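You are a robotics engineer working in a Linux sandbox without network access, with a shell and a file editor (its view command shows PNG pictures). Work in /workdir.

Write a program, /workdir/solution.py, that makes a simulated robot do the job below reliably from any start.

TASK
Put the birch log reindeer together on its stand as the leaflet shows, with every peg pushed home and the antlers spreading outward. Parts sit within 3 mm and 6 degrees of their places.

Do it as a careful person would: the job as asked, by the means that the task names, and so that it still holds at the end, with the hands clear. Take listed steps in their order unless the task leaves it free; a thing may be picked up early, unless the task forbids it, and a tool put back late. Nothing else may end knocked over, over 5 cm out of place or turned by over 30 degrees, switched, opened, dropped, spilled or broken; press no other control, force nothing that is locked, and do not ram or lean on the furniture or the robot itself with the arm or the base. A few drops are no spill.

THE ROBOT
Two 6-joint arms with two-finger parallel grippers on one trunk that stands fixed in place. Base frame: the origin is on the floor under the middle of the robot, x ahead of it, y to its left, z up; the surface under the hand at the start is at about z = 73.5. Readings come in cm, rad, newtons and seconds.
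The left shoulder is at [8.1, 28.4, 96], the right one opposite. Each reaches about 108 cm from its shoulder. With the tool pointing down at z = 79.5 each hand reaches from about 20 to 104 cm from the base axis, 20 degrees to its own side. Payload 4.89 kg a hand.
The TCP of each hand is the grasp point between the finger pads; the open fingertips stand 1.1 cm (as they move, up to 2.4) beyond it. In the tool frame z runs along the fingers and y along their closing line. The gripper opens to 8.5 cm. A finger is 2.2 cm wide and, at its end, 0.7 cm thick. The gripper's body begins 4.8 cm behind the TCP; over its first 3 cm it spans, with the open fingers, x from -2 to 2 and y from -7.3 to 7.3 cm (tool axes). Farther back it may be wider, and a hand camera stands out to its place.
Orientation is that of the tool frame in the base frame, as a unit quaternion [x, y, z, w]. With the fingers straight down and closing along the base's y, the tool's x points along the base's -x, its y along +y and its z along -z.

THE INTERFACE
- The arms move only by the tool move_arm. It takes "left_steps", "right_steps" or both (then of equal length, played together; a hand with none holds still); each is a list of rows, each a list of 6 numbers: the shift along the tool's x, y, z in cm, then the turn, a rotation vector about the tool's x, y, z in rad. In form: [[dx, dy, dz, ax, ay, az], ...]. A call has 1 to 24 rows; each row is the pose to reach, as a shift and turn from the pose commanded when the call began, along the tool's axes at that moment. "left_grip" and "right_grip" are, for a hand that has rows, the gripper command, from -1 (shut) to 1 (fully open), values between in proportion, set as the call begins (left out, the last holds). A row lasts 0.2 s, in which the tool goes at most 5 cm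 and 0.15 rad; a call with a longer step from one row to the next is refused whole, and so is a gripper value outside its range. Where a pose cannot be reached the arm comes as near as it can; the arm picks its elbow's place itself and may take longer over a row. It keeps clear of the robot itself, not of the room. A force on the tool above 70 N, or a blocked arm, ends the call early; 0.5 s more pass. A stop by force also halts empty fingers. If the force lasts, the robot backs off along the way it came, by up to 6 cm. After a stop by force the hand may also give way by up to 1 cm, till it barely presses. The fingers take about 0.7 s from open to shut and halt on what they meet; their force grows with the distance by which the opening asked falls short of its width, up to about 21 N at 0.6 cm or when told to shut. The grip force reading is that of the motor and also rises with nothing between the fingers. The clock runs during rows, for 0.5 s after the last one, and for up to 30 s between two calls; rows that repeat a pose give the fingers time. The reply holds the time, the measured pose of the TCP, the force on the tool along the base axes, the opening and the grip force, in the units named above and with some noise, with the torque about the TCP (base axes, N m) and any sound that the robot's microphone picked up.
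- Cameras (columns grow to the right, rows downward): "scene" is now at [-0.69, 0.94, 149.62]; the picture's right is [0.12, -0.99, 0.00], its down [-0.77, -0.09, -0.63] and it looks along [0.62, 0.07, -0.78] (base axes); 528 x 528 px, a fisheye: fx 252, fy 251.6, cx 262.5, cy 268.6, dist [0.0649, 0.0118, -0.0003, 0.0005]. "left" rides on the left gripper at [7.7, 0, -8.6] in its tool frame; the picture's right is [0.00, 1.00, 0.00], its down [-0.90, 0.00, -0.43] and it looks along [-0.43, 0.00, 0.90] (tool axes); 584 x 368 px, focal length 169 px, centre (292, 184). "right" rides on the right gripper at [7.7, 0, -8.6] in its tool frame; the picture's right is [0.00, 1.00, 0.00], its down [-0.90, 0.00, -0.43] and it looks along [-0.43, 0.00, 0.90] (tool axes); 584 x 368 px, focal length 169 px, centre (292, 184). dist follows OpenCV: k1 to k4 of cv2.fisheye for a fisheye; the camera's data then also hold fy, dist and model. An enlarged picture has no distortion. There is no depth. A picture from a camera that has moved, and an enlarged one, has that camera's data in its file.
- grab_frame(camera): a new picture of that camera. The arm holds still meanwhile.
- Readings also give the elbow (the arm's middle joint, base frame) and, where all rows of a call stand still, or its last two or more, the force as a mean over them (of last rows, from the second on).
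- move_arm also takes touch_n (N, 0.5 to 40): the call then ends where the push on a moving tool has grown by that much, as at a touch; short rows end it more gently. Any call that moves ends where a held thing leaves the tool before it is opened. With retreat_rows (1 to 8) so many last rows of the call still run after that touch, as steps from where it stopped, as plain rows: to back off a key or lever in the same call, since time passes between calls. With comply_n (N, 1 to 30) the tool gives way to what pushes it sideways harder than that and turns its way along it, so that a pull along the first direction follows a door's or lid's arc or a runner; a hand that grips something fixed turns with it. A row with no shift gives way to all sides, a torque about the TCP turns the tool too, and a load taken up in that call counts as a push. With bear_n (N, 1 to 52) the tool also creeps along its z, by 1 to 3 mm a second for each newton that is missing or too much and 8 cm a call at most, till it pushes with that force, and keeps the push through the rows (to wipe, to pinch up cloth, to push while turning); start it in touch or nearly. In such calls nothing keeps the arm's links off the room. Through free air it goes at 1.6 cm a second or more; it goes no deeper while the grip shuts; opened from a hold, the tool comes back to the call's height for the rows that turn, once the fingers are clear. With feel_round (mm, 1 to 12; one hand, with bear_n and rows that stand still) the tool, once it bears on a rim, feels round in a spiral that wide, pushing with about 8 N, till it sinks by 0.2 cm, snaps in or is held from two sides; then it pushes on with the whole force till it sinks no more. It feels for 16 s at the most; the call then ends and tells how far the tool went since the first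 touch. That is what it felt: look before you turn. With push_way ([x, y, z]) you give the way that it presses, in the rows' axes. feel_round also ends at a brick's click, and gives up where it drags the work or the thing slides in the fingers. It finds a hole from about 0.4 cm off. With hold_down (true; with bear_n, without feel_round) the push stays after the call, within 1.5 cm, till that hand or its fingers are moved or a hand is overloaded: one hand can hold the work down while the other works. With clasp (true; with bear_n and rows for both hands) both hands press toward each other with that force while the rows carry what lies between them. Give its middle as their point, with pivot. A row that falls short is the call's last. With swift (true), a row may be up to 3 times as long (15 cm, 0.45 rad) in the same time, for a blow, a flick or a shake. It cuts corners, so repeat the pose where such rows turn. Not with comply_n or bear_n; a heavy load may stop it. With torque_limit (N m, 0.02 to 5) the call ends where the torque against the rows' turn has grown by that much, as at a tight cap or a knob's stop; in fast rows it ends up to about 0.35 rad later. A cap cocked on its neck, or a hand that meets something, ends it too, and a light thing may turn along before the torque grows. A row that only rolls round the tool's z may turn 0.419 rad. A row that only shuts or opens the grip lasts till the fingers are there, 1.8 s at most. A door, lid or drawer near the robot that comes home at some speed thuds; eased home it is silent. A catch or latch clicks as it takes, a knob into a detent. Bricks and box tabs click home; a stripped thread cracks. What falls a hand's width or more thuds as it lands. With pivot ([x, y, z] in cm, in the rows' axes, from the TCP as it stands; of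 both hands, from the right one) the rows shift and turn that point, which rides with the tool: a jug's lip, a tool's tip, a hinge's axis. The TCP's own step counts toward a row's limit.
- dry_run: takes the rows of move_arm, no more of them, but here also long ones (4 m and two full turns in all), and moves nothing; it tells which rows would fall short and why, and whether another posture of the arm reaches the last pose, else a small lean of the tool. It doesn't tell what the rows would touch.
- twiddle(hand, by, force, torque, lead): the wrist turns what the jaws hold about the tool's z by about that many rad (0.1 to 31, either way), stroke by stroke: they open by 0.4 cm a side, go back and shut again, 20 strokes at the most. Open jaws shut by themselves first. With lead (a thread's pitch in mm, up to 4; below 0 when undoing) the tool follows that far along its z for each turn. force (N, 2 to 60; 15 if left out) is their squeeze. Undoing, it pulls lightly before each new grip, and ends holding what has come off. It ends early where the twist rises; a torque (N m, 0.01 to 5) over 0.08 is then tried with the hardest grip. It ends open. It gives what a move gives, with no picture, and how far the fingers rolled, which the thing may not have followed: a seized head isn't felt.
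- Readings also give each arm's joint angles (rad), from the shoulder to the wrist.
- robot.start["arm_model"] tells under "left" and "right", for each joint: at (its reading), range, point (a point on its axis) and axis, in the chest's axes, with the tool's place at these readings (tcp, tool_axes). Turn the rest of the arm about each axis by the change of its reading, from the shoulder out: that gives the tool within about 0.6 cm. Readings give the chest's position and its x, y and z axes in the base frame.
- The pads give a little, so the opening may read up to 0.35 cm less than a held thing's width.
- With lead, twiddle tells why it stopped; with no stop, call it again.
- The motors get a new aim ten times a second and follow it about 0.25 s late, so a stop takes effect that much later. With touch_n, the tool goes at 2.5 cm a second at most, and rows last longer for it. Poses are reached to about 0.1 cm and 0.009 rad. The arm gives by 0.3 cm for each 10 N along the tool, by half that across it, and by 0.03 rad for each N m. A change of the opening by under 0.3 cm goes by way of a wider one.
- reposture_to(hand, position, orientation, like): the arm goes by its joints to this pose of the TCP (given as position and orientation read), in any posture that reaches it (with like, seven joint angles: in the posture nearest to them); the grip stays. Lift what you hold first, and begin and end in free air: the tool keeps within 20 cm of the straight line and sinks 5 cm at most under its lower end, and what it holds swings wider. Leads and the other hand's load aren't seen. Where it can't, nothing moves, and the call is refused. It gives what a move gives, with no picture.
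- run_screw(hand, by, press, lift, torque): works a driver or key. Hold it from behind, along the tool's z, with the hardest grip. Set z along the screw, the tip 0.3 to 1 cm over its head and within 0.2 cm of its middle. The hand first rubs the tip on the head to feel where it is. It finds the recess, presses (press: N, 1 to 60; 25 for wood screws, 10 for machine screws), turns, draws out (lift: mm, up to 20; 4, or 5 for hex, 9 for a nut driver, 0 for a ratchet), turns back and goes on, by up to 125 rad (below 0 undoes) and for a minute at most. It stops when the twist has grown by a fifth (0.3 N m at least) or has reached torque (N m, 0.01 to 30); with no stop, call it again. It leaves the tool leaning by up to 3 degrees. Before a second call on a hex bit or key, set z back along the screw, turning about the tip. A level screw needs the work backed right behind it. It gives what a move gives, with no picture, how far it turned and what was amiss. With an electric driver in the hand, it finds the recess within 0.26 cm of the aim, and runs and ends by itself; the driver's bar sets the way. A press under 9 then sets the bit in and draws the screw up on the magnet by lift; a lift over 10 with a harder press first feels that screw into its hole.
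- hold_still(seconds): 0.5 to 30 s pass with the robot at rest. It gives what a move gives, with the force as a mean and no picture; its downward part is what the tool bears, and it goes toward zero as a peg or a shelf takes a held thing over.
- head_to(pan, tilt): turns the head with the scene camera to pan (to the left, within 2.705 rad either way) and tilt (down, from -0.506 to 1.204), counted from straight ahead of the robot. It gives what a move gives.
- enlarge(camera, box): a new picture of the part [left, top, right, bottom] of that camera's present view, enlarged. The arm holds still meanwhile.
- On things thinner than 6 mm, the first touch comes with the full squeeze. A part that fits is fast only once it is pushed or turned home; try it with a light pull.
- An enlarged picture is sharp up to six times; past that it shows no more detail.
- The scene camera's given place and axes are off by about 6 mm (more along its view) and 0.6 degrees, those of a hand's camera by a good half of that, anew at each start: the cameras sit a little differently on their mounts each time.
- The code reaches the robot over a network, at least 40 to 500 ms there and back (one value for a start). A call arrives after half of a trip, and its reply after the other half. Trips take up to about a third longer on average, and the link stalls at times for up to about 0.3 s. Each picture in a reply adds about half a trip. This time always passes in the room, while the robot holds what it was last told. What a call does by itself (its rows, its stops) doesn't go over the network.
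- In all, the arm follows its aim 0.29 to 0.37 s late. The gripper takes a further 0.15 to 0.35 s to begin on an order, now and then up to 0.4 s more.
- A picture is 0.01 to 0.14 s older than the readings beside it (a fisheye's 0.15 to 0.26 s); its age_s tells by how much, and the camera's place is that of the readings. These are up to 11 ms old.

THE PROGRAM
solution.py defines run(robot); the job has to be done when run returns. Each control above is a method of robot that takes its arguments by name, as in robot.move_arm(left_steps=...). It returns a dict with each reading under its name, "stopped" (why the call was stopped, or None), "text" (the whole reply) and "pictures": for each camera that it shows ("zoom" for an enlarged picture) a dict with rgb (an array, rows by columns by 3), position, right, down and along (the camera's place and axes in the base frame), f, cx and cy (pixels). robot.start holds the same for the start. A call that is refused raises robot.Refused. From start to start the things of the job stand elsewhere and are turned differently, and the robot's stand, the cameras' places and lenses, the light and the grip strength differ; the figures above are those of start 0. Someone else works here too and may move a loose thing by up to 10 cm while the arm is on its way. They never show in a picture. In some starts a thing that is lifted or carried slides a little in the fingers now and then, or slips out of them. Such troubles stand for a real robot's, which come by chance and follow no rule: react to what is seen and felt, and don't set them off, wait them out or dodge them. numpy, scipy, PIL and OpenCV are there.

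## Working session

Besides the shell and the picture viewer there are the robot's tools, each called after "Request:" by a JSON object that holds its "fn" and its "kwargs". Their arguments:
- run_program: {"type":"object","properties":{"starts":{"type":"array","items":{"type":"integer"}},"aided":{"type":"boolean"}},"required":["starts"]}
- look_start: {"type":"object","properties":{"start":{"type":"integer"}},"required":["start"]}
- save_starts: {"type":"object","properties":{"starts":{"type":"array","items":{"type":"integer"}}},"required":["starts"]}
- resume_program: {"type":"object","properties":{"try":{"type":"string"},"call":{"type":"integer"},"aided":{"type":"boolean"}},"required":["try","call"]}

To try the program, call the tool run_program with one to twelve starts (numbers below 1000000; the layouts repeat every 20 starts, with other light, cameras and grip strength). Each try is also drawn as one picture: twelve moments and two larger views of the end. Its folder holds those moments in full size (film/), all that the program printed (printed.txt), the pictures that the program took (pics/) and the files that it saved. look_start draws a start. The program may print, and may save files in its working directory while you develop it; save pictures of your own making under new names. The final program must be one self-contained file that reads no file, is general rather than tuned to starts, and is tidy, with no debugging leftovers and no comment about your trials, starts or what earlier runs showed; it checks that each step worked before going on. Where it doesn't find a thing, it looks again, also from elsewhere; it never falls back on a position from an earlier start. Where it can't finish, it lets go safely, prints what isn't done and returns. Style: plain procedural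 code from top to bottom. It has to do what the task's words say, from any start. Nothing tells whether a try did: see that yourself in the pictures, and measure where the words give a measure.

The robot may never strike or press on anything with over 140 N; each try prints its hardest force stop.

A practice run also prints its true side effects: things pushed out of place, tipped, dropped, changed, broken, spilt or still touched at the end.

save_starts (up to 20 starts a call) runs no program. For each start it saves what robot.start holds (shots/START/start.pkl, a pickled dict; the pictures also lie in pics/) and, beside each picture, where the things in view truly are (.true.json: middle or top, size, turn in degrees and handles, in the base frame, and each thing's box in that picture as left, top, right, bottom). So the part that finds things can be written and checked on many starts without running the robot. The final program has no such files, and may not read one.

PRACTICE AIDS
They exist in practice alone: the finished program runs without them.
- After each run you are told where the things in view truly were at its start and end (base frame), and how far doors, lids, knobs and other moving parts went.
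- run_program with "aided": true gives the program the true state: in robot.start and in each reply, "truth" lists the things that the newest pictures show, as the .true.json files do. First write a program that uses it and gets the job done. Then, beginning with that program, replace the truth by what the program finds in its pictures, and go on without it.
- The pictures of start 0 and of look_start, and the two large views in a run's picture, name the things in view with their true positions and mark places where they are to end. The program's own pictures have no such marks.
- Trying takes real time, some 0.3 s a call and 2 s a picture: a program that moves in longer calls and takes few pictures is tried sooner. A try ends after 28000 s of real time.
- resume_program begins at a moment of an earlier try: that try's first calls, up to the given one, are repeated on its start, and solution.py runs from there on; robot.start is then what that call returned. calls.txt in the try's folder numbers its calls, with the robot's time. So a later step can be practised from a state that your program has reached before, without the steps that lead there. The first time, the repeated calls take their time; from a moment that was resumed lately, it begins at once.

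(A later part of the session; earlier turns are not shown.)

```bash
cd /workdir; cat src/40_arms.py src/50_looking.py
```

```text
# ---------------------------------------------------------------- the arms

HANDS = ("left", "right")
OTHER = {"left": "right", "right": "left"}
SIDE = {"left": 1, "right": -1}
WIDEST = 8.5
CAMERA_PLACE = np.array([7.7, 0.0, -8.7])
CAMERA_AXES = turn(y=-25.56) @ turn(z=90)
TRAVEL_ROOM = 1.7
CLOSE_ROOM = 0.6
LINK_ROOM = 7.0
UPPER_ARM = shape([turned_wood((9.5, -9), (9.5, 45), sides=12)], spacing=3)
SIDE_ROOM = 65.0  # from the board's middle to where a wall may stand beside the table


class Trouble(Exception):
    """A step has not worked."""


def call(job, control, **arguments):
    """Calls a control of the robot and keeps the newest readings."""
    try:
        reply = getattr(job.robot, control)(**arguments)
    except job.robot.Refused as refusal:
        raise Trouble(f"{control} was refused: {refusal}") from refusal
    if "left_position" in reply:
        job.reading = reply
    return reply


def tool_pose(job, hand):
    pose = shift(*job.reading[hand + "_position"])
    pose[:3, :3] = Rotation.from_quat(job.reading[hand + "_orientation"]).as_matrix()
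    return pose


def opening(job, hand):
    return job.reading[hand + "_gripper_width"]


def lean(pose):
    """How far a tool is from pointing straight down."""
    return np.degrees(np.arccos(np.clip(-pose[..., 2, 2], -1, 1)))


def fingertip(width):
    """How far the fingertips stand beyond the TCP at an opening."""
    return np.sqrt(5.7 ** 2 - (width / 2 - 0.55) ** 2) - 3.23


def gripper_shape(job, width):
    """The hand with its camera and wrist at an opening."""
    width = round(float(np.clip(width, 0, WIDEST)), 1)
    if width not in job.grippers:
        half, tip = width / 2, fingertip(width)
        finger = [box((-1.1, 1.1), (half, half + 0.72), (tip - 3.9, tip)),
                  box((-0.9, 0.9), (half + 0.7, half + 1.5), (tip - 4.2, tip - 0.7)),
                  np.vstack([box((-1.95, 1.95), (half + 0.1, half + 1.7), [tip - 3.9]),
                             box((-1.95, 1.95), (0.6, min(half + 4.5, 7.3)), (tip - 7.3, -8.0))])]
        hand = [box((-2, 2), (-3, 3), (-8, -4.8)), turned_wood((4.3, -7.8), (4.8, -22), sides=12),
                box((3.5, 9.8), (-2.2, 2.2), (-13, -7.9))]
        job.grippers[width] = shape(finger + [piece * [1, -1, 1] for piece in finger] + hand, spacing=0.2)
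    return job.grippers[width]


def things(job, *left_out):
    """The things that stand where they were last seen, as bodies (shape, pose)."""
    return [(job.kinds[name].form, pose) for name, pose in job.poses.items() if name not in left_out]


def hand_bodies(job, hand, pose=None):
    """A hand and what it holds, where it is or at a pose."""
    pose = tool_pose(job, hand) if pose is None else pose
    bodies = [(gripper_shape(job, opening(job, hand)), pose)]
    if job.held and job.held.hand == hand:
        bodies.append((job.kinds[job.held.name].form, pose @ job.held.pose))
    return bodies


def room(job, movers, bodies):
    """The least gap between bodies that move and the others, the table included."""
    lowest = min(apply(pose, form["corners"])[:, 2].min() for form, pose in movers)
    return room_between(movers, bodies, min(TRAVEL_ROOM + 0.3, lowest - TABLE_HEIGHT))


def read_arm(start, hand):
    """An arm's joints in the base frame."""
    model = start["arm_model"][hand]
    chest = shift(*start["chest position"])
    chest[:3, :3] = np.transpose(start["chest axes"])
    tool = shift(*model["tcp"])
    tool[:3, :3] = Rotation.from_matrix(np.transpose(model["tool_axes"])).as_matrix()
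    return SimpleNamespace(at=np.array(model["at"]), limits=np.array(model["range"]), tool=chest @ tool,
                           points=apply(chest, model["point"]), axes=unit(np.array(model["axis"])) @ chest[:3, :3].T)


def arm_posture(arm, joints):
    """The tool's pose and each joint's point and axis at these joint angles."""
    motion, points, axes = np.eye(4), [], []
    for point, axis, angle in zip(arm.points, arm.axes, joints - arm.at):
        points.append(apply(motion, point))
        axes.append(motion[:3, :3] @ axis)
        step = turn(*np.degrees(angle * axis))
        motion = motion @ placed_at(step, point - step[:3, :3] @ point)
    return motion @ arm.tool, np.array(points), np.array(axes)


def upper_arm(job, hand):
    """The link from a shoulder to its elbow, as a body (shape, pose)."""
    points = arm_posture(job.arms[hand], np.array(job.reading[hand + "_joint angles"]))[1]
    return UPPER_ARM, shift(*points[1]) @ righting(UP, points[3] - points[0])


def joints_for(arm, joints, target):
    """The joint angles next to the given ones that put the tool at a pose, or None."""
    for _ in range(25):
        tool, points, axes = arm_posture(arm, joints)
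        miss = change_between(tool, target) * [1, 1, 1, 30, 30, 30]
        if np.linalg.norm(miss) < 0.2:
            return joints
        jacobian = np.c_[np.cross(axes, tool[:3, 3] - points), 30 * axes].T
        step = jacobian.T @ np.linalg.solve(jacobian @ jacobian.T + 2 * np.eye(6), miss)
        joints = joints + step / max(1.0, np.abs(step).max() / 0.4)
    return None


def link_points(arm, joints):
    """Points along the forearm and the wrist."""
    _, points, axes = arm_posture(arm, joints)
    corners = [points[3], points[4], points[5], points[5] + axes[5] * ((points[6] - points[5]) @ axes[5])]
    return np.vstack([np.linspace(a, b, 6) for a, b in zip(corners, corners[1:])])


def link_room(job, links, bodies):
    """How far the middle of an arm's links keeps from bodies, the table and the walls, up to what is needed."""
    gaps = [room_for_points(apply(inverse(pose), links), form, LINK_ROOM) for form, pose in bodies]
    if "board" in job.poses:
        gaps.append(SIDE_ROOM - np.abs(apply(inverse(job.poses["board"]), links)[:, 0]).max())
    return min(LINK_ROOM, links[:, 2].min() - TABLE_HEIGHT - 2, *gaps)


def room_lacking(job, arm, joints, bodies):
    """The shares of room that a posture lacks at its links, its joints' limits and the wrist's dead point."""
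    moving = arm.limits[:, 1] > arm.limits[:, 0]
    to_limits = np.minimum(joints - arm.limits[:, 0], arm.limits[:, 1] - joints)[moving].min()
    axes = arm_posture(arm, joints)[2]
    to_dead_point = np.cross(axes[4], axes[6]) @ axes[5] * np.sign(np.cross(arm.axes[4], arm.axes[6]) @ arm.axes[5])
    shares = [link_room(job, link_points(arm, joints), bodies) / LINK_ROOM, to_limits / 0.1, to_dead_point / 0.35]
    return 1 - np.minimum(shares, 1)


def posture_for(arm, target):
    """The joint angles that put the tool at a pose with elbow and wrist bent as at the start, or None."""
    upright = placed_at(righting(target[:3, 2], -UP) @ target, target[:3, 3] - 14 * (target[:3, 2] + UP))
    joints = joints_for(arm, arm.at, upright)
    joints = None if joints is None else joints_for(arm, joints, target)
    return None if joints is None else np.r_[joints[:-1], (joints[-1] + np.pi) % (2 * np.pi) - np.pi]


def in_reach(job, hand, pose, bodies):
    """Whether an arm can hold its tool at a pose."""
    joints = posture_for(job.arms[hand], pose)
    return joints is not None and not room_lacking(job, job.arms[hand], joints, bodies).any()


def leg_of_way(start, end, step, twist, via=()):
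    """Poses from one to another, at most a step (cm) and a twist (rad) apart, turned on the way like other poses."""
    turns = Rotation.from_matrix(np.array([start, *via, end])[:, :3, :3])
    angles = np.r_[0, np.cumsum((turns[1:] * turns[:-1].inv()).magnitude() + 1e-6)]
    way = end[:3, 3] - start[:3, 3]
    count = int(np.ceil(max(1.5 * np.linalg.norm(way) / step, angles[-1] / twist)))
    parts = np.arange(1, count + 1) / count
    poses = np.tile(np.eye(4), (count, 1, 1))
    poses[:, :3, :3] = Slerp(angles / angles[-1], turns)(parts).as_matrix()
    poses[:, :3, 3] = start[:3, 3] + np.outer(parts ** 2 * (3 - 2 * parts), way)
    return list(poses)


def way_is_free(job, hand, legs):
    """Whether a hand, its load and its arm pass all things along legs (start, end, turns, room needed)."""
    arm, joints = job.arms[hand], np.array(job.reading[hand + "_joint angles"])
    bodies = things(job) + hand_bodies(job, OTHER[hand])
    lacking = room_lacking(job, arm, joints, bodies)
    allowed = lacking + 0.1 * (lacking > 0)
    for start, end, via, needed in legs:
        for pose in leg_of_way(start, end, 2.0, 0.15, via):
            joints = joints_for(arm, joints, pose)
            if joints is None or np.any(room_lacking(job, arm, joints, bodies) > allowed):
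                return False
            if room(job, hand_bodies(job, hand, pose), bodies) < needed:
                return False
    return True


def robot_agrees(job, hand, poses):
    """Whether the robot itself expects to reach these poses one after another."""
    rows = [np.zeros(6)]
    for i in np.unique(np.linspace(0, len(poses) - 1, 12).round().astype(int)):
        row = as_row(inverse(tool_pose(job, hand)) @ poses[i])
        if np.linalg.norm(row[3:] - rows[-1][3:]) > np.pi:
            row[3:] -= 2 * np.pi * unit(row[3:])
        rows.append(row)
    return "fall short" not in call(job, "dry_run", **{hand + "_steps": np.array(rows[1:]).tolist()})["text"]


def ways_out(job, hand, pose, bodies, needed):
    """Poses next to a hand's pose, this one first, to which it can slide and from which it can rise freely."""
    backs = [pose @ shift(z=-back) for back in (0, 6, 12) if not back or lean(pose) > 20]
    for out in backs + [shift(*side) @ pose for radius in (3, 7) for side in ring(radius, sides=8)]:
        steps = leg_of_way(pose, out, 2.0, 1.0) + [shift(z=rise) @ out for rise in (1.5, 3, 5, 8, 12)]
        if all(room(job, hand_bodies(job, hand, step), bodies) >= needed for step in steps):
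            yield out


def find_way(job, hand, target, onward=None):
    """Poses that take a hand to a target clear of all things, straight or over the top; None if there are none."""
    arm, start, joints = job.arms[hand], tool_pose(job, hand), np.array(job.reading[hand + "_joint angles"])
    bodies = things(job) + hand_bodies(job, OTHER[hand])
    leaving, arriving = (min(CLOSE_ROOM, room(job, hand_bodies(job, hand, pose), bodies) - 0.1) for pose in (start, target))
    posture = posture_for(arm, target)
    if arriving < 0.1 or posture is None:
        return None
    near = apart(start, target)[0] < 3 and np.abs(posture - joints).max() < 0.4
    via = [] if near else [arm_posture(arm, each)[0] for each in np.linspace(joints, posture, 6)[1:-1]]
    ways = [[(start, target, via, min(leaving, arriving) if near else TRAVEL_ROOM)]]
    outs, befores = (list(islice(ways_out(job, hand, pose, bodies, needed), 2 if lean(pose) > 20 else 1)) or [pose]
                     for pose, needed in ((start, leaving), (target, arriving)))
    for rise, out, before in product((0, 4, 9, 15, 24), outs, befores):
        height = max(out[2, 3], before[2, 3]) + rise
        up, over = (placed_at(pose, [pose[0, 3], pose[1, 3], height]) for pose in (out, before))
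        ways.append([(start, out, [], leaving), (out, up, [], leaving), (up, over, via, TRAVEL_ROOM),
                     (over, before, [], arriving), (before, target, [], arriving)])
    for legs in ways:
        legs = [leg for leg in legs if not np.allclose(*leg[:2])] or legs
        if way_is_free(job, hand, legs):
            poses = [pose for a, b, turns, _ in legs for pose in leg_of_way(a, b, 4.5, 0.14, turns)]
            if near and onward is None or robot_agrees(job, hand, poses + ([] if onward is None else [onward])):
                return poses
            break
    return None


def follow(job, hand, poses, **options):
    """Moves a hand through poses; gives the reason if it was stopped on the way."""
    poses = [tool_pose(job, hand)] + poses
    for first in range(0, len(poses) - 1, 20):
        rows = [as_row(inverse(poses[first]) @ pose).tolist() for pose in poses[first + 1:first + 21]]
        stopped = call(job, "move_arm", **{hand + "_steps": rows}, **options)["stopped"]
        if stopped:
            return stopped
    return None


def slide(job, hand, target, step=1.0, **options):
    """Moves a hand straight to a pose near by; gives the reason if it was stopped."""
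    poses = leg_of_way(tool_pose(job, hand), target, step, 0.08)
    return follow(job, hand, poses, **options)


def set_opening(job, hand, width):
    """Opens or shuts the fingers where the hand stands."""
    if width == 0 or abs(opening(job, hand) - width) > 0.15:
        grip = float(np.clip(2 * width / WIDEST - 1, -1, 1))
        call(job, "move_arm", **{hand + "_steps": [[0.0] * 6], hand + "_grip": grip})


def check_hold(job):
    """Makes sure that the part in hand is still between the fingers."""
    held = job.held
    if held and opening(job, held.hand) < min(held.width - 0.45, 0.6 * held.width + 0.1) + 0.15 * (held.width < 1):
        job.held = None
        job.fallen.add(held.name)
        raise Trouble(f"the {held.name} has left the fingers")


def take_way(job, hand, poses):
    stopped = follow(job, hand, poses)
    check_hold(job)
    if stopped or apart(tool_pose(job, hand), poses[-1])[0] > 1.0:
        raise Trouble(f"the {hand} hand did not get to its place: {stopped or 'it fell short'}")


def travel(job, hand, target):
    poses = find_way(job, hand, target)
    if poses is None:
        raise Trouble(f"there is no free way for the {hand} hand")
    take_way(job, hand, poses)


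def park(job, hand):
    """Takes a hand up and out to its own side, out of the other's way and the head camera's sight."""
    out = max(32, 40 + SIDE[hand] * job.poses["board"][1, 3]) if "board" in job.poses else 32
    place = shift(46, SIDE[hand] * out, 109) @ DOWN
    if apart(tool_pose(job, hand), place)[0] > 2:
        travel(job, hand, place)


def withdraw(job):
    """Lifts both hands off the work and parks them; one that stands in the other's way goes first."""
    for hand in HANDS * 2:
        lifted = shift(z=4) @ tool_pose(job, hand)
        before, after = (room(job, hand_bodies(job, hand, pose), things(job)) for pose in (None, lifted))
        if lifted[2, 3] < TABLE_HEIGHT + 15 and after >= min(before, 0.5):
            slide(job, hand, lifted, touch_n=10)
    try:
        park(job, "left")
    except Trouble:
        park(job, "right")
        park(job, "left")
    park(job, "right")


# ---------------------------------------------------------------- looking

CLEAR = 0.62
SURE = 0.55
LIKELY = 0.45
FAINT = 0.35
ON_LEVEL = (1.0, 1.0, 0, 0, 0, 10)
LYING = (1.0, 1.0, 0.1, 3, 3, 10)
LEANING = (1.0, 1.0, 0.3, 8, 8, 10)
WATCH_HEIGHT = TABLE_HEIGHT + 11


def camera_axes(shot):
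    axes = np.eye(4)
    axes[:3, :3] = Rotation.from_matrix(np.c_[shot["right"], shot["down"], shot["along"]]).as_matrix()
    return axes


def eye_of(job, hand):
    return (tool_pose(job, hand) @ job.mounts[hand])[:3, 3]


def blind_view(job, camera, pose):
    """A camera's whole view from a pose, without an image."""
    shot = job.robot.start["pictures"][camera]
< truncated lines 340-349 >
...rse(job.head), points)
        angle = np.arctan2(np.linalg.norm(local[:, :2], axis=1), local[:, 2])[:, None]
        places = view["centre"] + view["f"] * unit(local[:, :2]) * angle * np.polyval(np.r_[bent[::-1], 1], angle ** 2)
    else:
        view = blind_view(job, camera, tool_pose(job, camera) @ job.mounts[camera])
        places = project(view, points)
    low, high = places.min(axis=0), places.max(axis=0)
    half = view["size"] / 2 * np.clip(((high - low) / view["size"]).max(), 1 / 6, 1)
    middle = np.clip((low + high) / 2, half, view["size"] - half)
    return [int(value) for value in np.r_[middle - half, middle + half]]


def picture(job, camera, points=None):
    """A new view from a camera, enlarged around some points if these are given."""
    if camera != "scene" and job.settled is not job.reading:
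        job.settled = call(job, "hold_still", seconds=0.5)
    if points is not None:
        shot = call(job, "enlarge", camera=camera, box=pixel_box(job, camera, points))["pictures"]["zoom"]
    elif camera == "scene":
        middle = job.robot.start["pictures"]["scene"]["rgb"].shape[0] / 2
        shot = call(job, "enlarge", camera=camera, box=[int(middle * part) for part in (0.4, 0.4, 1.6, 1.6)])["pictures"]["zoom"]
    else:
        shot = call(job, "grab_frame", camera=camera)["pictures"][camera]
    view = {"image": cv2.GaussianBlur(shot["rgb"].astype(np.float32), (0, 0), 0.9), "f": shot["f"],
            "centre": np.array([shot["cx"], shot["cy"]]) - 0.5, "size": np.array(shot["rgb"].shape[1::-1]),
            "carrier": np.eye(4),
            "hiders": [body for hand in HANDS for body in (hand_bodies(job, hand)[0], upper_arm(job, hand))]}
    if camera == "scene":
        job.head = view["pose"] = job.head_error @ placed_at(camera_axes(shot), shot["position"])
    else:
        view["tool"] = placed_at(camera_axes(shot) @ inverse(CAMERA_AXES), job.reading[camera + "_position"])
        view["pose"] = view["tool"] @ job.mounts[camera]
    return view


def around(job, name, pose, margin):
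    """The corners of a box around a thing at a pose."""
    corners = job.kinds[name].form["corners"]
    return apply(pose, box(*np.c_[corners.min(axis=0) - margin, corners.max(axis=0) + margin]))


def views_of(job, name, views):
    """Views in which all else that is known may hide a thing."""
    others = things(job, name)
    if job.held and job.held.name != name:
        others = others + hand_bodies(job, job.held.hand)[1:]
    return [dict(view, hiders=view["hiders"] + others) for view in views]


def refit(job, name, views, spread, slack=0.3, enough=LIKELY):
    """Corrects a thing's pose from views; tells whether it was seen there."""
    form, views = job.kinds[name].form, views_of(job, name, views)
    pose, score = fit(form, job.poses[name], views, spread, slack)
    if score < CLEAR + 0.05:
        wider = fit(form, job.poses[name], views, spread, 2.2 * slack)
        pose, score = wider if wider[1] > score + 0.03 else (pose, score)
    if score >= enough:
        job.poses[name] = pose
    return score >= enough


def floor_under(job, name, points):
    """The height of what a part would lie on below each point: table, board, holder, stand or reindeer."""
    floors = [(piece, job.poses["board"]) for piece in job.kinds["board"].form["solids"]]
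    floors += [(job.kinds[other].form["solids"][0], job.poses[other])
               for other in ["stand"] + [log for log in ("body", "head") if log in job.mounted and log != name]]
    floors += [(LEG_TOPS, job.poses["stand"])] * (name == "body")
    heights = np.full(len(points), job.poses["board"][2, 3] - BOARD_THICKNESS)
    for piece, pose in floors:
        local = apply(inverse(pose), points)
        over = (local[:, 2] > piece["foot"]) & (height_over(piece, local * [1, 1, 0] + (piece["top"] - 0.01) * UP) < 0)
        heights[over] = np.maximum(heights[over], pose[2, 3] + piece["top"])
    return heights


def floors_in_sight(job, name, eye, point, reach):
    """The places near a line of sight on which a part may lie, one for each floor that the line passes."""
    sort = job.kinds[name]
    height = apply(sort.rests[0], sort.middle)[2]
    line = point + np.outer(TABLE_HEIGHT + np.arange(0, 20, 0.2) + height - point[2], (eye - point) / (eye - point)[2])
    under = np.array([floor_under(job, name, line + offset) for radius in (0.8, reach) for offset in ring(radius, sides=8)])
    floors = np.unique(under[np.abs(line[:, 2] - height - under) < 0.15])
    return [np.r_[line[np.abs(line[:, 2] - height - floor).argmin(), :2], floor] for floor in floors]


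def recognise(job, name, view, point, may_lean=False):
    """The pose in which a loose part best explains a view toward a point, and its score."""
    sort = job.kinds[name]
    view, = views_of(job, name, [view])
    reach = max(3.0, 0.7 * sort.form["radius"])
    trials = [(sort.rests[:1], ON_LEVEL)] * (name not in job.fallen) + [(sort.rests, LYING)] + [(sort.leanings, LEANING)] * may_lean
    best = (None, 0.0)
    for rests, spread in trials:
        to_beat = best[1] + 0.02
        for place in floors_in_sight(job, name, view["pose"][:3, 3], point, reach):
            poses = [shift(*place) @ spin @ rest for rest in rests for spin in spins(36)]
            for guess in slide_outlines(sort.form, poses, view, reach, reach / 10, 6 + len(rests) // 4):
                pose, score = fit(sort.form, guess, [view], spread, reach / 10)
                borne = spread == LEANING or abs(floor_under(job, name, apply(pose, [sort.middle]))[0] - place[2]) < 0.1
                if borne and score > to_beat:
                    score = min(score, weakest_side(sort.form, pose, view) + 0.15)
                    score *= min(1.0, 0.25 + 0.9 * share_in_sight(sort.form, pose, view))
                if borne and score > to_beat:
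                    best, to_beat = (pose, score), score
        if best[1] >= CLEAR + 0.08 * (name in job.fallen):
            break
    return best


def seek_with(job, name, camera, tries, enough=LIKELY):
    """Enlarges the spots of a camera's view that have a part's tint; gives poses it may lie in, the likeliest first."""
    sort, wide = job.kinds[name], picture(job, camera)
    wide["hiders"] += things(job, name, *("body", "head") * (sort.tint == "red"))
    size = sort.form["radius"]
    found = []
    for spot in tinted_spots(wide, job.poses["board"], job.poses["stand"], sort.tint, size)[:tries]:
        close = picture(job, camera, spot + box(*[(-size - 1.5, size + 1.5)] * 2, (-2, 2)))
        found.append(recognise(job, name, close, spot))
        if found[-1][1] >= CLEAR:
            break
    return [pose for pose, score in sorted(found, key=lambda entry: -entry[1]) if score >= enough]


def nearer_hand(point):
    return "left" if point[1] > 0 else "right"


def go_to_best(job, hand, offers, bodies):
    """Brings a hand to the cheapest of some offers (cost, pose) that it can get to; tells if there is one."""
    for _, pose in sorted(offers, key=lambda offer: offer[0]):
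        if in_reach(job, hand, pose, bodies) and room(job, hand_bodies(job, hand, pose), bodies) > TRAVEL_ROOM + 0.2:
            poses = find_way(job, hand, pose)
            if poses:
                take_way(job, hand, poses)
                return True
    return False


def look_down_on(job, hand, point, distance, name=None):
    """Brings a hand's camera over a point, if it can, turning little and with a part there well in sight."""
    now = tool_pose(job, hand)
    heading = np.degrees(np.arctan2(-now[1, 0], -now[0, 0]))
    offers = []
    for rise, slant, twist in product((0, 6, 14, 22), (0, 30), range(-135, 181, 45)):
        pose = shift(*point) @ turn(z=heading + twist) @ DOWN @ turn(y=-slant) @ shift(-1.0, 0, -distance - rise)
        view = dict(blind_view(job, hand, pose @ job.mounts[hand]), hiders=things(job, name))
        seen = share_in_sight(job.kinds[name].form, job.poses[name], view) if name in job.fallen else 1.0
        offers.append((rise / 5 + slant / 20 + abs(twist) / 180 + 10 * (1 - seen), pose))
    return go_to_best(job, hand, offers, things(job))


def find_fixtures(job):
    """Finds the stand, the board with its holders and the leaflet with the head camera."""
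    top = TABLE_HEIGHT + BOARD_THICKNESS + STAND_HEIGHT

    def locate(name, poses, view, reach):
        form = job.kinds[name].form
        guesses = slide_outlines(form, poses, view, reach, 0.6, 3)
        pose, score = best_fit(form, guesses, [view], ON_LEVEL, 0.6) if guesses else (None, 0.0)
        if score >= LIKELY:
            job.poses[name] = pose
        return score >= LIKELY

    for pan, tilt in ((0.0, 1.0), (0.4, 0.95), (-0.4, 0.95), (0.0, 0.75)):
        job.poses, job.head_error = {}, np.eye(4)
        call(job, "head_to", pan=pan, tilt=tilt)
        call(job, "hold_still", seconds=0.5)
        view = picture(job, "scene")
        eye, sight = view["pose"][:3, 3], view["pose"][:3, 2]
        middle = shift(*eye + sight * (top - eye[2]) / sight[2])
        if not locate("stand", [middle @ spin for spin in spins(36)[:18]], view, 27):
            continue
        under = job.poses["stand"] @ shift(z=-STAND_HEIGHT)
        if not locate("board", [under @ turn(z=a + b) for a in (0, 180) for b in range(-6, 7, 3)], view, 12):
            continue
        if locate("leaflet", [job.poses["board"] @ shift(y=16) @ turn(z=a) for a in range(-15, 16, 3)], view, 9):
            job.poses["stand"] = most_like(job.poses["stand"], job.poses["board"], job.kinds["stand"].alike)
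            return
    raise Trouble("the stand, the board and the leaflet are not all to be seen")


def most_like(pose, model, alike):
    """Of the poses in which a thing looks the same, the one that is turned most like a model."""
    return min((pose @ each for each in alike), key=lambda each: apart(each, model)[1])


def sight_holes(job, hand):
    """Views of the stand from several poses of a hand, each with the pixel places of the four holes."""
    stand = job.kinds["stand"].form
    hole = shape([box(*[(-0.01, 0.01)] * 3)], [(ring(0.41), UP)])
    sightings = []
    for twist, tilt, point in ((0, 0, (-2, 0, 19)), (0, 25, (-1, 0, 11)), (70, 0, (0, 0, 8)), (0, -22, (0, 0, 11)),
                               (-70, 0, (-1, 0, 10)), (0, 0, (-2, -20 * SIDE[hand], 10))):
        pose = shift(*job.poses["stand"][:3, 3]) @ turn(z=twist) @ turn(y=tilt) @ DOWN @ inverse(shift(*point))
        poses = find_way(job, hand, pose)
        if poses is None:
            continue
        take_way(job, hand, poses)
        view = picture(job, hand, apply(job.poses["stand"], ring(1) * [10, 6.5, 0]))
        levels = [shift(z=0.6 * step) @ job.poses["stand"] for step in range(-3, 4)]
        guesses = slide_outlines(stand, levels, view, 3.0, 0.3, 5)
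        if not guesses:
            continue
        seen = best_fit(stand, guesses, [view], (1, 1, 0.5, 0, 0, 2), 0.3)[0]
        holes = [fit(hole, seen @ shift(*place), [view], (0.2, 0.2, 0, 0, 0, 0), 0.08) for place in LEG_HOLES]
        if min(score for _, score in holes) >= LIKELY:
            sightings.append((hand, view, np.array([project(view, found[:3, 3]) for found, _ in holes])))
    if len(sightings) < 4:
        raise Trouble(f"the {hand} camera has not seen the stand's holes often enough")
    return sightings


def calibrate(job):
    """Finds how the hand cameras sit on their mounts, and with that where the stand truly is."""
    sightings = []
    for hand in HANDS:
        sightings += sight_holes(job, hand)
        park(job, hand)

    def unpack(values):
        mounts = {hand: job.mounts[hand] @ from_row(values[6 * i:6 * i + 6]) for i, hand in enumerate(HANDS)}
        return mounts, nudged(job.poses["stand"], np.r_[values[12:15], 0, 0, values[15]])

    def misses(values):
        mounts, stand = unpack(values)
        seen = [project(dict(view, pose=view["tool"] @ mounts[hand]), apply(stand, LEG_HOLES)) - places
                for hand, view, places in sightings]
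        return np.r_[np.ravel(seen), values[:12] * np.tile([1, 1, 1, 30, 30, 30], 2)]

    solution = least_squares(misses, np.zeros(16), loss="soft_l1")
    if np.median(np.abs(solution.fun)) > 1.0:
        raise Trouble("the hand cameras' views of the stand do not agree")
    job.mounts, stand = unpack(solution.x)
    correction = stand @ inverse(job.poses["stand"])
    job.head_error = correction @ job.head_error
    job.poses = {name: correction @ pose for name, pose in job.poses.items()}


def measure_fixtures(job):
    """Measures the board and the leaflet with the hand cameras, and corrects the head camera by the board."""
    views = []
    for hand in HANDS:
        if not look_down_on(job, hand, job.poses["stand"][:3, 3] + [0, 20 * SIDE[hand], 0], 20.0):
            raise Trouble(f"the {hand} hand finds no place to look at the board from")
        views.append(picture(job, hand))
        park(job, hand)
    for name in ("board", "leaflet"):
        form, guess = job.kinds[name].form, job.poses[name]
        guesses = [pose for view in views for pose in slide_outlines(form, [guess], view, 2.4, 0.3, 1)]
        job.poses[name], score = best_fit(form, guesses + [guess], views_of(job, name, views), ON_LEVEL, 0.6)
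        if score < LIKELY:
            raise Trouble(f"the hand cameras cannot make out the {name}")
    board, wide = job.poses["board"], views_of(job, "board", [picture(job, "scene")])
    seen, score = fit(job.kinds["board"].form, board, wide, (0.7, 0.7, 0.7, 0.7, 0.7, 0.7), 0.8)
    if score >= LIKELY:
        job.head_error = board @ inverse(seen) @ job.head_error


def watch(job, hand, seat, bodies, hiders, own_eye=None):
    """Brings a hand to where its camera sees a seat and the most of some bodies, across another eye's sight."""
    point, side = bodies[0][1][:3, 3], SIDE[hand]
    now, standing = tool_pose(job, hand), things(job) + hiders
    offers = []
    for spin, across, (out, down) in product(spins(18), (1, -1), ((20, 5), (23, 10))):
        pose = shift(*point) @ spin @ DOWN @ inverse(shift(-2, across * out, max(down, WATCH_HEIGHT - point[2])))
        away = unit(pose[:2, 3] - point[:2])
        if side * away[1] < -0.1 or apart(pose, now)[1] > 125:
            continue
        view = blind_view(job, hand, pose @ job.mounts[hand])
        seen = 1.0 if (inverse(seat) @ view["pose"])[2, 3] > 0 else 0.1
        for form, at in bodies:
            others = [body for body in standing + bodies if body[1] is not at]
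            seen *= outline(form, at, dict(view, hiders=others))[2].sum() + 1
        if own_eye is not None:
            seen *= np.sin(np.radians(angle_between(own_eye - point, view["pose"][:3, 3] - point))) ** 2
        offers.append((0.02 * out + 0.002 * apart(pose, now)[1] - 0.3 * side * away[1] - np.log(seen + 1e-6), pose))
    if not go_to_best(job, hand, offers, standing):
        raise Trouble(f"the {hand} hand finds no place to watch from")
```

```bash
cd /workdir; cat src/60_handling.py
```

```text
# ---------------------------------------------------------------- where the parts are and belong


def planned_pose(job, name):
    """Where a thing stands in the finished reindeer."""
    if name == "stand":
        return job.poses["stand"]
    return planned_pose(job, job.steps[name].host) @ job.steps[name].seat


def seat_of(job, name):
    """Where a part belongs: on its host as last seen, and square with the stand."""
    step = job.steps[name]
    return placed_at(planned_pose(job, name), (job.poses[step.host] @ step.seat)[:3, 3])


def home_of(job, name):
    """A part's seat in the board's holders, if it has one."""
    home = job.steps[name].home
    return None if home is None else job.poses["board"] @ home


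def seats_for(job, name):
    """The seats that a part can be in by now."""
    host = job.steps[name].host
    seats = [seat_of(job, name) if host == "stand" or host in job.mounted else None, home_of(job, name)]
    return [seat for seat in seats if seat is not None]


def is_in(job, name, seat):
    """Whether a part's peg is in a seat, however deep."""
    distance, twist = apart(most_like(job.poses[name], seat, job.kinds[name].alike), seat)
    return distance < job.kinds[name].peg and twist < 20


def seat_it_is_in(job, name):
    """The holder or the place on the reindeer that a part's peg is in, or None if it lies loose."""
    return next((seat for seat in seats_for(job, name) if is_in(job, name, seat)), None)


def follow_stand(job):
    """Looks whether the stand is still in its place. If it has been moved, what is mounted has gone with it."""
    form, last = job.kinds["stand"].form, job.poses["stand"]
    views = views_of(job, "stand", [picture(job, "scene", around(job, "stand", last, 10))])
    guesses = slide_outlines(form, [last @ turn(z=angle) for angle in range(-30, 31, 5)], views[0], 12, 0.4, 3)
    pose, score = best_fit(form, [last] + guesses, views, ON_LEVEL, 0.5, SURE)
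    distance, twist = apart(pose, last)
    if score < LIKELY or distance < 0.6 and twist < 4:
        return
    hand = nearer_hand(pose[:3, 3])
    if look_down_on(job, hand, pose[:3, 3], 26.0):
        pose, score = fit(form, pose, [picture(job, hand, around(job, "stand", pose, 2))], ON_LEVEL, 0.5)
        if score >= LIKELY:
            job.poses["stand"] = pose
            job.poses.update({name: planned_pose(job, name) for name in job.mounted})
        park(job, hand)


def find_loose_parts(job):
    """Looks with the head camera for the parts that are neither in a holder nor mounted."""
    for name in job.steps:
        if name not in job.mounted and (name not in job.poses or seat_it_is_in(job, name) is None):
            for pose in seek_with(job, name, "scene", 4)[:1]:
                job.poses[name] = pose


def whereabouts(job, name):
    """Poses that a part may be in: as last seen and near there, in its seats, and wherever a camera finds it."""
    last = job.poses.pop(name, None)
    if last is not None:
        yield last
        yield from seek_with(job, name, nearer_hand(last[:3, 3]), 2)
    yield from seats_for(job, name)
    for enough in (LIKELY, FAINT):
        withdraw(job)
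        yield from seek_with(job, name, "scene", 5, enough)[:3]
        for x, y in product((-10, 10, -30, 30), (-10, 8)):
            point = apply(job.poses["board"], [x, y, 0])
            park(job, OTHER[nearer_hand(point)])
            if look_down_on(job, nearer_hand(point), point, 26.0):
                yield from seek_with(job, name, nearer_hand(point), 3, enough)[:2]


def look_at(job, hand, name, distance):
    """Measures a part from above; gives the view, or None if the part is not where it was thought to be."""
    if not look_down_on(job, hand, apply(job.poses[name], job.kinds[name].middle), distance, name):
        return None
    view = picture(job, hand, around(job, name, job.poses[name], distance / 10))
    spread, enough = ((0.4, 0.4, 0.4, 5, 5, 5), SURE) if name in job.fallen else ((0.4, 0.4, 0, 2, 2, 2), LIKELY)
    if seat_it_is_in(job, name) is not None and refit(job, name, [view], spread, 0.4, enough):
        return view
    pose, score = recognise(job, name, view, apply(job.poses[name], job.kinds[name].middle), may_lean=True)
    if score < (LIKELY if name in job.fallen else SURE):
        return None
    job.poses[name] = pose
    return view


def still_there(job, hand, name, earlier):
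    """Measures a part anew from where a hand is now; tells whether nothing speaks against an earlier view."""
    form, view = job.kinds[name].form, picture(job, hand, around(job, name, job.poses[name], 1.0))
    new, = views_of(job, name, [view])
    if share_in_sight(form, job.poses[name], new) < 0.25:
        return True
    spread = (0.3, 0.3, 0.3, 5, 5, 5) if name in job.fallen else (0.3, 0.3, 0.1, 3, 3, 5)
    return refit(job, name, [earlier, view], spread, 0.15) and \
        fit(form, job.poses[name], [new], (0.05, 0.05, 0, 0, 0, 1), 0.05)[1] >= LIKELY


def close_in_on(job, name):
    """Finds a part and measures it and its neighbours from close above, a fallen one first from afar. Gives the view."""
    form = job.kinds[name].form
    for pose in whereabouts(job, name):
        job.poses[name], hand = pose, nearer_hand(pose[:3, 3])
        park(job, OTHER[hand])
        view = (name not in job.fallen or look_at(job, hand, name, 22.0)) and look_at(job, hand, name, 11.0)
        if not view:
            del job.poses[name]
            continue
        near = [other for other in job.steps if other in job.poses and other != name and seat_it_is_in(job, other) is None
                and room_between([(form, job.poses[name])], [(job.kinds[other].form, job.poses[other])], 9) < 9]
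        for other in near:
            refit(job, other, [picture(job, hand, around(job, other, job.poses[other], 2.0))], ON_LEVEL, 0.5, SURE)
        return view
    raise Trouble(f"the {name} is nowhere to be seen")


# ---------------------------------------------------------------- taking a part


def free_opening(job, pose, width, gaps, bodies, needed):
    """The widest opening with which the fingers come to a pose and go from it clear of the bodies, or None."""
    if room(job, [(gripper_shape(job, width), pose)], bodies) < needed:
        return None
    for gap in gaps:
        hand = gripper_shape(job, width + 2 * gap)
        if all(room(job, [(hand, pose @ shift(z=-back))], bodies) >= needed for back in (0, 1, 2, 3.5, 5)):
            return min(width + 2 * gap, WIDEST)
    return None


def grasps_on(job, name, pose):
    """The ways to take a part in a pose with the fingertips off the floor: tool poses in its frame, widths, costs."""
    grasps, widths, depths, costs = job.kinds[name].grasps
    tools = pose @ grasps
    across, closing, along, height = tools[:, 2].T
    lowest = height + depths * along - 1.1 * np.abs(across) - (widths / 2 + 0.72) * np.abs(closing)
    floor, = floor_under(job, name, apply(pose, [job.kinds[name].middle]))
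    short = np.maximum(floor + 0.13 - lowest, 0) / np.maximum(-along, 0.1)
    keep = (lean(tools) < 77) & (np.abs(closing) < 0.75) & (short < depths)
    grasps = grasps.copy()
    grasps[:, :3, 3] += grasps[:, :3, 2] * (depths - short - fingertip(widths))[:, None]
    return grasps[keep], widths[keep], (costs + 0.3 * short)[keep]


def awkwardness(hand, tools, model=DOWN):
    """The costs of tool poses: for leaning, above all toward the robot or the hand's own side, and for turning."""
    backward = np.maximum(-tools[..., 0, 2], 0) + np.maximum(SIDE[hand] * tools[..., 1, 2], 0)
    return np.where(lean(tools) < 95, (lean(tools) / 20) ** 2 + 4 * backward + apart(tools, model)[1] / 200, np.inf)


def can_end(job, hand, tool, width, bodies, needed):
    """Whether a hand can let go at a pose and get away from it."""
    return free_opening(job, tool, width, (0.3,), bodies, needed) is not None and \
        all(in_reach(job, hand, pose, bodies) for pose in (tool, shift(z=4) @ tool @ shift(z=-6)))


def plans_for(job, hand, name, pose, ends, end_costs=0.0, patience=250):
    """Ways for a hand to take a part from a pose to one of several others, the best first."""
    form, others = job.kinds[name].form, things(job, name)
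    grasps, widths, costs = grasps_on(job, name, pose)
    starts, endings = pose @ grasps, ends @ grasps[:, None]
    costs = (costs + awkwardness(hand, starts, tool_pose(job, hand)))[:, None] + awkwardness(hand, endings) + end_costs
    order = np.argsort(costs, axis=None)[:np.isfinite(costs).sum()]
    for needed in (0.3, 0.1):
        openings, endable = {}, {}
        for i, j in zip(*np.unravel_index(order, costs.shape)):
            key = (widths[i], *endings[i, j, :3].round(1).ravel())
            if len(openings) + len(endable) > patience:
                break
            if not endable.get(key, True):
                continue
            if i not in openings:
                wide = free_opening(job, shift(z=needed - 0.1) @ starts[i], widths[i], (1.1, 0.7, 0.35), others, needed)
                fits = wide and room_between([(gripper_shape(job, widths[i] + 0.5), starts[i])], [(form, pose)]) > 0
                openings[i] = wide if fits and in_reach(job, hand, starts[i], others) else None
            if openings[i] and key not in endable:
                endable[key] = can_end(job, hand, endings[i, j], widths[i], others, needed)
            if openings[i] and endable[key]:
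                yield SimpleNamespace(hand=hand, grasp=grasps[i], width=widths[i], wide=openings[i], end=ends[j], cost=costs[i, j])
                openings[i] = None


def approach(job, name, ends, end_costs=0.0):
    """Brings a hand before a grasp with which a part can go to one of some poses. Gives the plan, or None."""
    pose = job.poses[name]
    nearer = nearer_hand(pose[:3, 3])
    for hand in (nearer, OTHER[nearer]):
        for plan in islice(plans_for(job, hand, name, pose, ends, end_costs), 10):
            park(job, OTHER[hand])
            set_opening(job, hand, plan.wide)
            poses = find_way(job, hand, pose @ plan.grasp @ shift(z=-5), pose @ plan.grasp)
            if poses:
                take_way(job, hand, poses)
                return plan
    return None


def pick(job, name, plan, view):
    """Takes a part from before its grasp and lifts it clear."""
    hand = plan.hand
    if not still_there(job, hand, name, view):
        raise Trouble(f"the {name} has moved")
    stopped = slide(job, hand, job.poses[name] @ plan.grasp, touch_n=5)
    if stopped or not still_there(job, hand, name, view):
        slide(job, hand, tool_pose(job, hand) @ shift(z=-5))
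        raise Trouble(f"the fingers did not get round the {name}: {stopped or 'it has moved'}")
    holder = seat_it_is_in(job, name)
    set_opening(job, hand, 0)
    if abs(opening(job, hand) - plan.width + 0.1) > 0.35:
        set_opening(job, hand, plan.wide)
        slide(job, hand, tool_pose(job, hand) @ shift(z=-5))
        raise Trouble(f"the fingers did not close on the {name} as they should")
    job.held = SimpleNamespace(hand=hand, name=name, width=plan.width, pose=inverse(plan.grasp))
    del job.poses[name]
    if holder is not None:
        slide(job, hand, shift(*holder[:3, 2] * (job.kinds[name].peg + HOVER)) @ tool_pose(job, hand), 0.5, touch_n=10)
    headroom = room(job, hand_bodies(job, hand, shift(z=2.3) @ tool_pose(job, hand)), things(job)) > CLOSE_ROOM
    slide(job, hand, shift(z=2.3 if headroom else 0.7) @ tool_pose(job, hand), touch_n=10)
    check_hold(job)


# ---------------------------------------------------------------- putting a part in or down

IN_HAND = (0.4, 0.1, 0.5, 3, 8, 3)
FLAT_IN_HAND = (0.4, 0, 0.5, 0, 8, 0)
HOVER = 1.3


def measure_held(job, views):
    """Measures how the part sits in the fingers, from views of its own hand's camera and the other's."""
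    held = job.held
    form = job.kinds[held.name].form
    carried = [dict(view, carrier=views[0]["tool"]) for view in views_of(job, held.name, views)]
    spread = FLAT_IN_HAND if held.width < 0.7 else IN_HAND
    pose, score = fit(form, held.pose, carried, spread)
    if score < SURE or apart(pose, held.pose)[0] > 0.3:
        slips = [shift(x, 0, z) @ shift(z=1) @ turn(y=pitch) @ shift(z=-1) @ held.pose
                 for x, pitch, z in product((0, -0.7, 0.7), (0, -15, 15), (0, 0.7, 1.4, 2.1))]
        pose, score = best_fit(form, [pose] + slips, carried, spread, 0.4, CLEAR + 0.05)
    if score < LIKELY - 0.05:
        raise Trouble(f"the {held.name} cannot be made out in the fingers")
    held.pose = pose


def measure_host(job, host, views, pushed=None):
    """Measures a mounted part within its play; a push from the side may have tipped it further. Tells if it is seen."""
    planned = planned_pose(job, host)
    if host == "stand":
        guesses, spread = [planned], (0.15, 0.15, 0, 0, 0, 0)
    elif pushed is None:
        guesses, spread = [planned, job.poses[host]], (0.15, 0.15, 0, 1, 1, 3)
    else:
        guesses, spread = [shift(*give * (pushed + 0.2 * UP)) @ planned for give in np.arange(0, 1.1, 0.25)], (0.15, 0.15, 0.1, 3, 3, 3)
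    pose, score = best_fit(job.kinds[host].form, guesses, views_of(job, host, views), spread, 0.2)
    if score >= FAINT:
        job.poses[host] = pose
    return score >= FAINT


def carry_to(job, ends, offset):
    """Carries the held part to an offset from the handiest of some poses, and tells which of them that is."""
    held = job.held
    tools = ends @ inverse(held.pose)
    costs = awkwardness(held.hand, tools)
    handy = (i for needed in (0.3, 0.1, -0.1) for i in np.argsort(costs)[:np.isfinite(costs).sum()]
             if can_end(job, held.hand, tools[i], held.width, things(job), needed))
    for i in islice(handy, 12):
        poses = find_way(job, held.hand, shift(*offset) @ tools[i], tools[i])
        if poses:
            take_way(job, held.hand, poses)
            return i
    raise Trouble(f"there is no way to carry the {held.name} to its place")


def settle_at(job, hand, target):
    """Moves a hand to a pose near by, and again while the arm's play leaves it beside that pose."""
    for _ in range(4):
        if slide(job, hand, target, 0.4, touch_n=3) or apart(tool_pose(job, hand), target)[0] < 0.055:
            return


def push_home(job, seat, host=None):
    """Lines the held part up with a seat by sight and pushes it in; draws it back and tries anew if it catches.

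    seat gives the seat's pose from what is known now. A host is measured at each look, as it has some play.
    """
    held = job.held
    hand, name, sort, outward = held.hand, held.name, job.kinds[held.name], seat()[:3, 2]
    alike = sort.alike[carry_to(job, seat() @ sort.alike, outward * (sort.peg + HOVER + 0.7))]

    def tool_at(height, beside=(0, 0)):
        return seat() @ shift(*beside, height) @ alike @ inverse(held.pose)

    def part():
        return tool_pose(job, hand) @ held.pose @ inverse(alike)

    def height():
        return (inverse(seat()) @ part())[2, 3]

    def push_to(end, force):
        start, way = tool_pose(job, hand), np.arange(0.1, max(height() - end, 0.1) + 0.05, 0.1)
        follow(job, hand, [shift(*-outward * depth) @ start for depth in way], touch_n=force)

    def look(at_part=True, at_host=True):
        points = np.vstack([around(job, name, part(), 0.6), apply(seat(), box((-2, 2), (-2, 2), (-2, 0)))])
        views = [picture(job, camera, points) for camera in (hand, OTHER[hand])]
        check_hold(job)
        if at_part:
            measure_held(job, views)
        if at_host and host and not measure_host(job, host, views, None if outward[2] > 0.5 else -outward):
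            raise Trouble(f"the {host} is not where it was")

    def push_down():
        for beside in [(0, 0), (0, 0), *ring(0.07, sides=4)[:, :2]]:
            settle_at(job, hand, tool_at(sort.peg + 0.25, beside))
            push_to(-0.3, 6.0)
            if height() < sort.peg - 0.3:
                break
        look(at_host=False)

    def push_sideways():
        """Such a push tips the reindeer before it is felt, so it goes by sight and a little at a time."""
        settle_at(job, hand, tool_at(sort.peg + 0.2))
        for stage in (sort.peg - 0.4, 0.45, -0.1, -0.15):
            push_to(stage, 2.0)
            look(at_part=stage > 0.5)
            if not 0.08 < height() < max(stage, 0.15) + 0.2:
                break

    own_hand, load = hand_bodies(job, hand)
    watched = [load] + ([(job.kinds[host].form, job.poses[host])] if host else [])
    watch(job, OTHER[hand], seat(), watched, [own_hand], eye_of(job, hand))
    for _ in range(12):
        for _ in range(4):
            look()
            distance, twist = apart(tool_pose(job, hand), tool_at(sort.peg + HOVER))
            if distance < 0.9 and twist < 3:
                break
            travel(job, hand, tool_at(sort.peg + HOVER))
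        if outward[2] > 0.5:
            push_down()
        else:
            push_sideways()
        if height() < 0.14:
            return
        slide(job, hand, shift(*outward * (sort.peg + HOVER - height())) @ tool_pose(job, hand), 0.5)
        check_hold(job)
    raise Trouble(f"the {name} does not go in")


def let_go(job):
    """Opens the fingers as far as there is room and draws the hand back, first away from what is close beside them."""
    held, others = job.held, things(job)
    tool = tool_pose(job, held.hand)
    set_opening(job, held.hand, free_opening(job, tool, held.width, (0.8, 0.5), others, 0.1) or held.width + 0.6)
    job.poses[held.name], job.held = tool @ held.pose, None
    out = max((tool @ shift(x=aside) for aside in (0, -0.4, 0.4)),
              key=lambda pose: room_between(hand_bodies(job, held.hand, pose), others, 0.3))
    if not np.allclose(out, tool):
        slide(job, held.hand, out, touch_n=5)
    slide(job, held.hand, out @ shift(z=-5.5), touch_n=5)


def free_space(job, name, points):
    """How far points are from the nearest edge of any thing but one, seen from above."""
    edges = np.vstack([apply(pose, form["probes"]) for form, pose in things(job, name)])
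    return KDTree(edges[:, :2]).query(points[..., :2])[0]


def resting_places(job, name, pose):
    """Poses on a roomy spot of the board near a part: those in which it stays put, and turned as it is now."""
    sort, spots = job.kinds[name], apply(job.poses["board"], box(range(-36, 37, 3), range(-12, 7, 3), [0]))
    spot = spots[np.argmax(free_space(job, name, spots).clip(max=12) - 0.08 * np.linalg.norm(spots - pose[:3, 3], axis=1))]
    rests = sort.firm_rests + poses_on_floor(sort.form, sort.middle, sort.alike, [-pose[2, :3]])
    return np.array([shift(*spot) @ spin @ rest for rest in rests for spin in spins(8)])


def lower_and_let_go(job, most):
    """Lowers the held part till it touches down, and lets go."""
    job.fallen.add(job.held.name)
    slide(job, job.held.hand, shift(z=-most) @ tool_pose(job, job.held.hand), 0.4, touch_n=3)
    let_go(job)


def put_back(job):
    """Frees the hand: the part goes back into its holder if it has one, or else onto the board."""
    name, hand = job.held.name, job.held.hand
    try:
        if home_of(job, name) is not None:
            push_home(job, lambda: home_of(job, name))
            job.fallen.discard(name)
            return let_go(job)
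    except Trouble as trouble:
        print(f"The {name} does not go into its holder: {trouble}.")
    try:
        if job.held:
            park(job, OTHER[hand])
            carry_to(job, resting_places(job, name, hand_bodies(job, hand)[1][1]), 2.5 * UP)
    except Trouble as trouble:
        print(f"The {name} does not get to a free spot: {trouble}.")
    if job.held:
        lower_and_let_go(job, tool_pose(job, hand)[2, 3] - TABLE_HEIGHT)


def drag_clear(job, name):
    """Draws a part that the fingers cannot get round toward free space, with the shut fingertips pressed on its top."""
    sort, pose = job.kinds[name], job.poses[name]
    points, middle = apply(pose, sort.form["probes"]), apply(pose, sort.middle)
    way = max(ring(1, sides=16), key=lambda way: sum(free_space(job, name, points + step * way).min() for step in (1, 2, 3)))
    top = shift(*middle[:2] - 0.4 * way[:2], points[:, 2].max()) @ turn(z=np.degrees(np.arctan2(way[1], way[0])))
    hand, others = nearer_hand(middle), things(job, name)
    tools = [top @ turn(z=spin) @ DOWN @ shift(z=-fingertip(0)) for spin in (180, 0, 90, -90)]
    offers = [(i, shift(z=6) @ tool) for i, tool in enumerate(tools) if free_opening(job, tool, 0, [0.1], others, 0.1)]
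    park(job, OTHER[hand])
    set_opening(job, hand, 0)
    if not go_to_best(job, hand, offers, things(job)):
        raise Trouble(f"there is no way to take the {name}")
    job.fallen.add(name)
    if slide(job, hand, shift(z=middle[2] - top[2, 3] - 6) @ tool_pose(job, hand), 0.4, touch_n=2):
        slide(job, hand, shift(*2.6 * way) @ tool_pose(job, hand), 0.2, bear_n=3)
    slide(job, hand, shift(z=4) @ tool_pose(job, hand))


def turn_over(job, name, view):
    """Moves a part that lies badly: into its holder, or to a free spot and onto a handier side."""
    sort, home = job.kinds[name], home_of(job, name)
    plan = home is not None and not is_in(job, name, home) and approach(job, name, home @ sort.alike)
    if plan:
        pick(job, name, plan, view)
        return put_back(job)
    places, seats = resting_places(job, name, job.poses[name]), seat_of(job, name) @ sort.alike
    onward = [next(plans_for(job, nearer_hand(place[:3, 3]), name, place, seats, patience=12), None) for place in places]
    plan = approach(job, name, places, np.array([60.0 if each is None else each.cost for each in onward]))
    if not plan:
        return drag_clear(job, name)
    pick(job, name, plan, view)
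    carry_to(job, plan.end[None], 2.5 * UP)
    lower_and_let_go(job, 4.0)


def sits_right(job, name):
    """Whether both hand cameras, as they stand, show a part to be home on its host."""
    host, last = job.steps[name].host, job.poses[name]
    views = [picture(job, camera, around(job, name, seat_of(job, name), 1.5)) for camera in HANDS]
    if host in ("body", "head"):
        measure_host(job, host, views)
    job.poses[name] = seat = seat_of(job, name)
    play, sway = {"body": (0.1, 3), "head": (0.08, 3), "nose": (0.02, 0)}.get(name, (0.01, 3))
    if not refit(job, name, views, np.r_[play + 0.2 * np.abs(seat[:3, 2]), sway, sway, sway], 0.25):
        job.poses[name] = last
        return False
    distance, twist = apart(job.poses[name], seat)
    return distance < 0.2 + play and twist < 8
```

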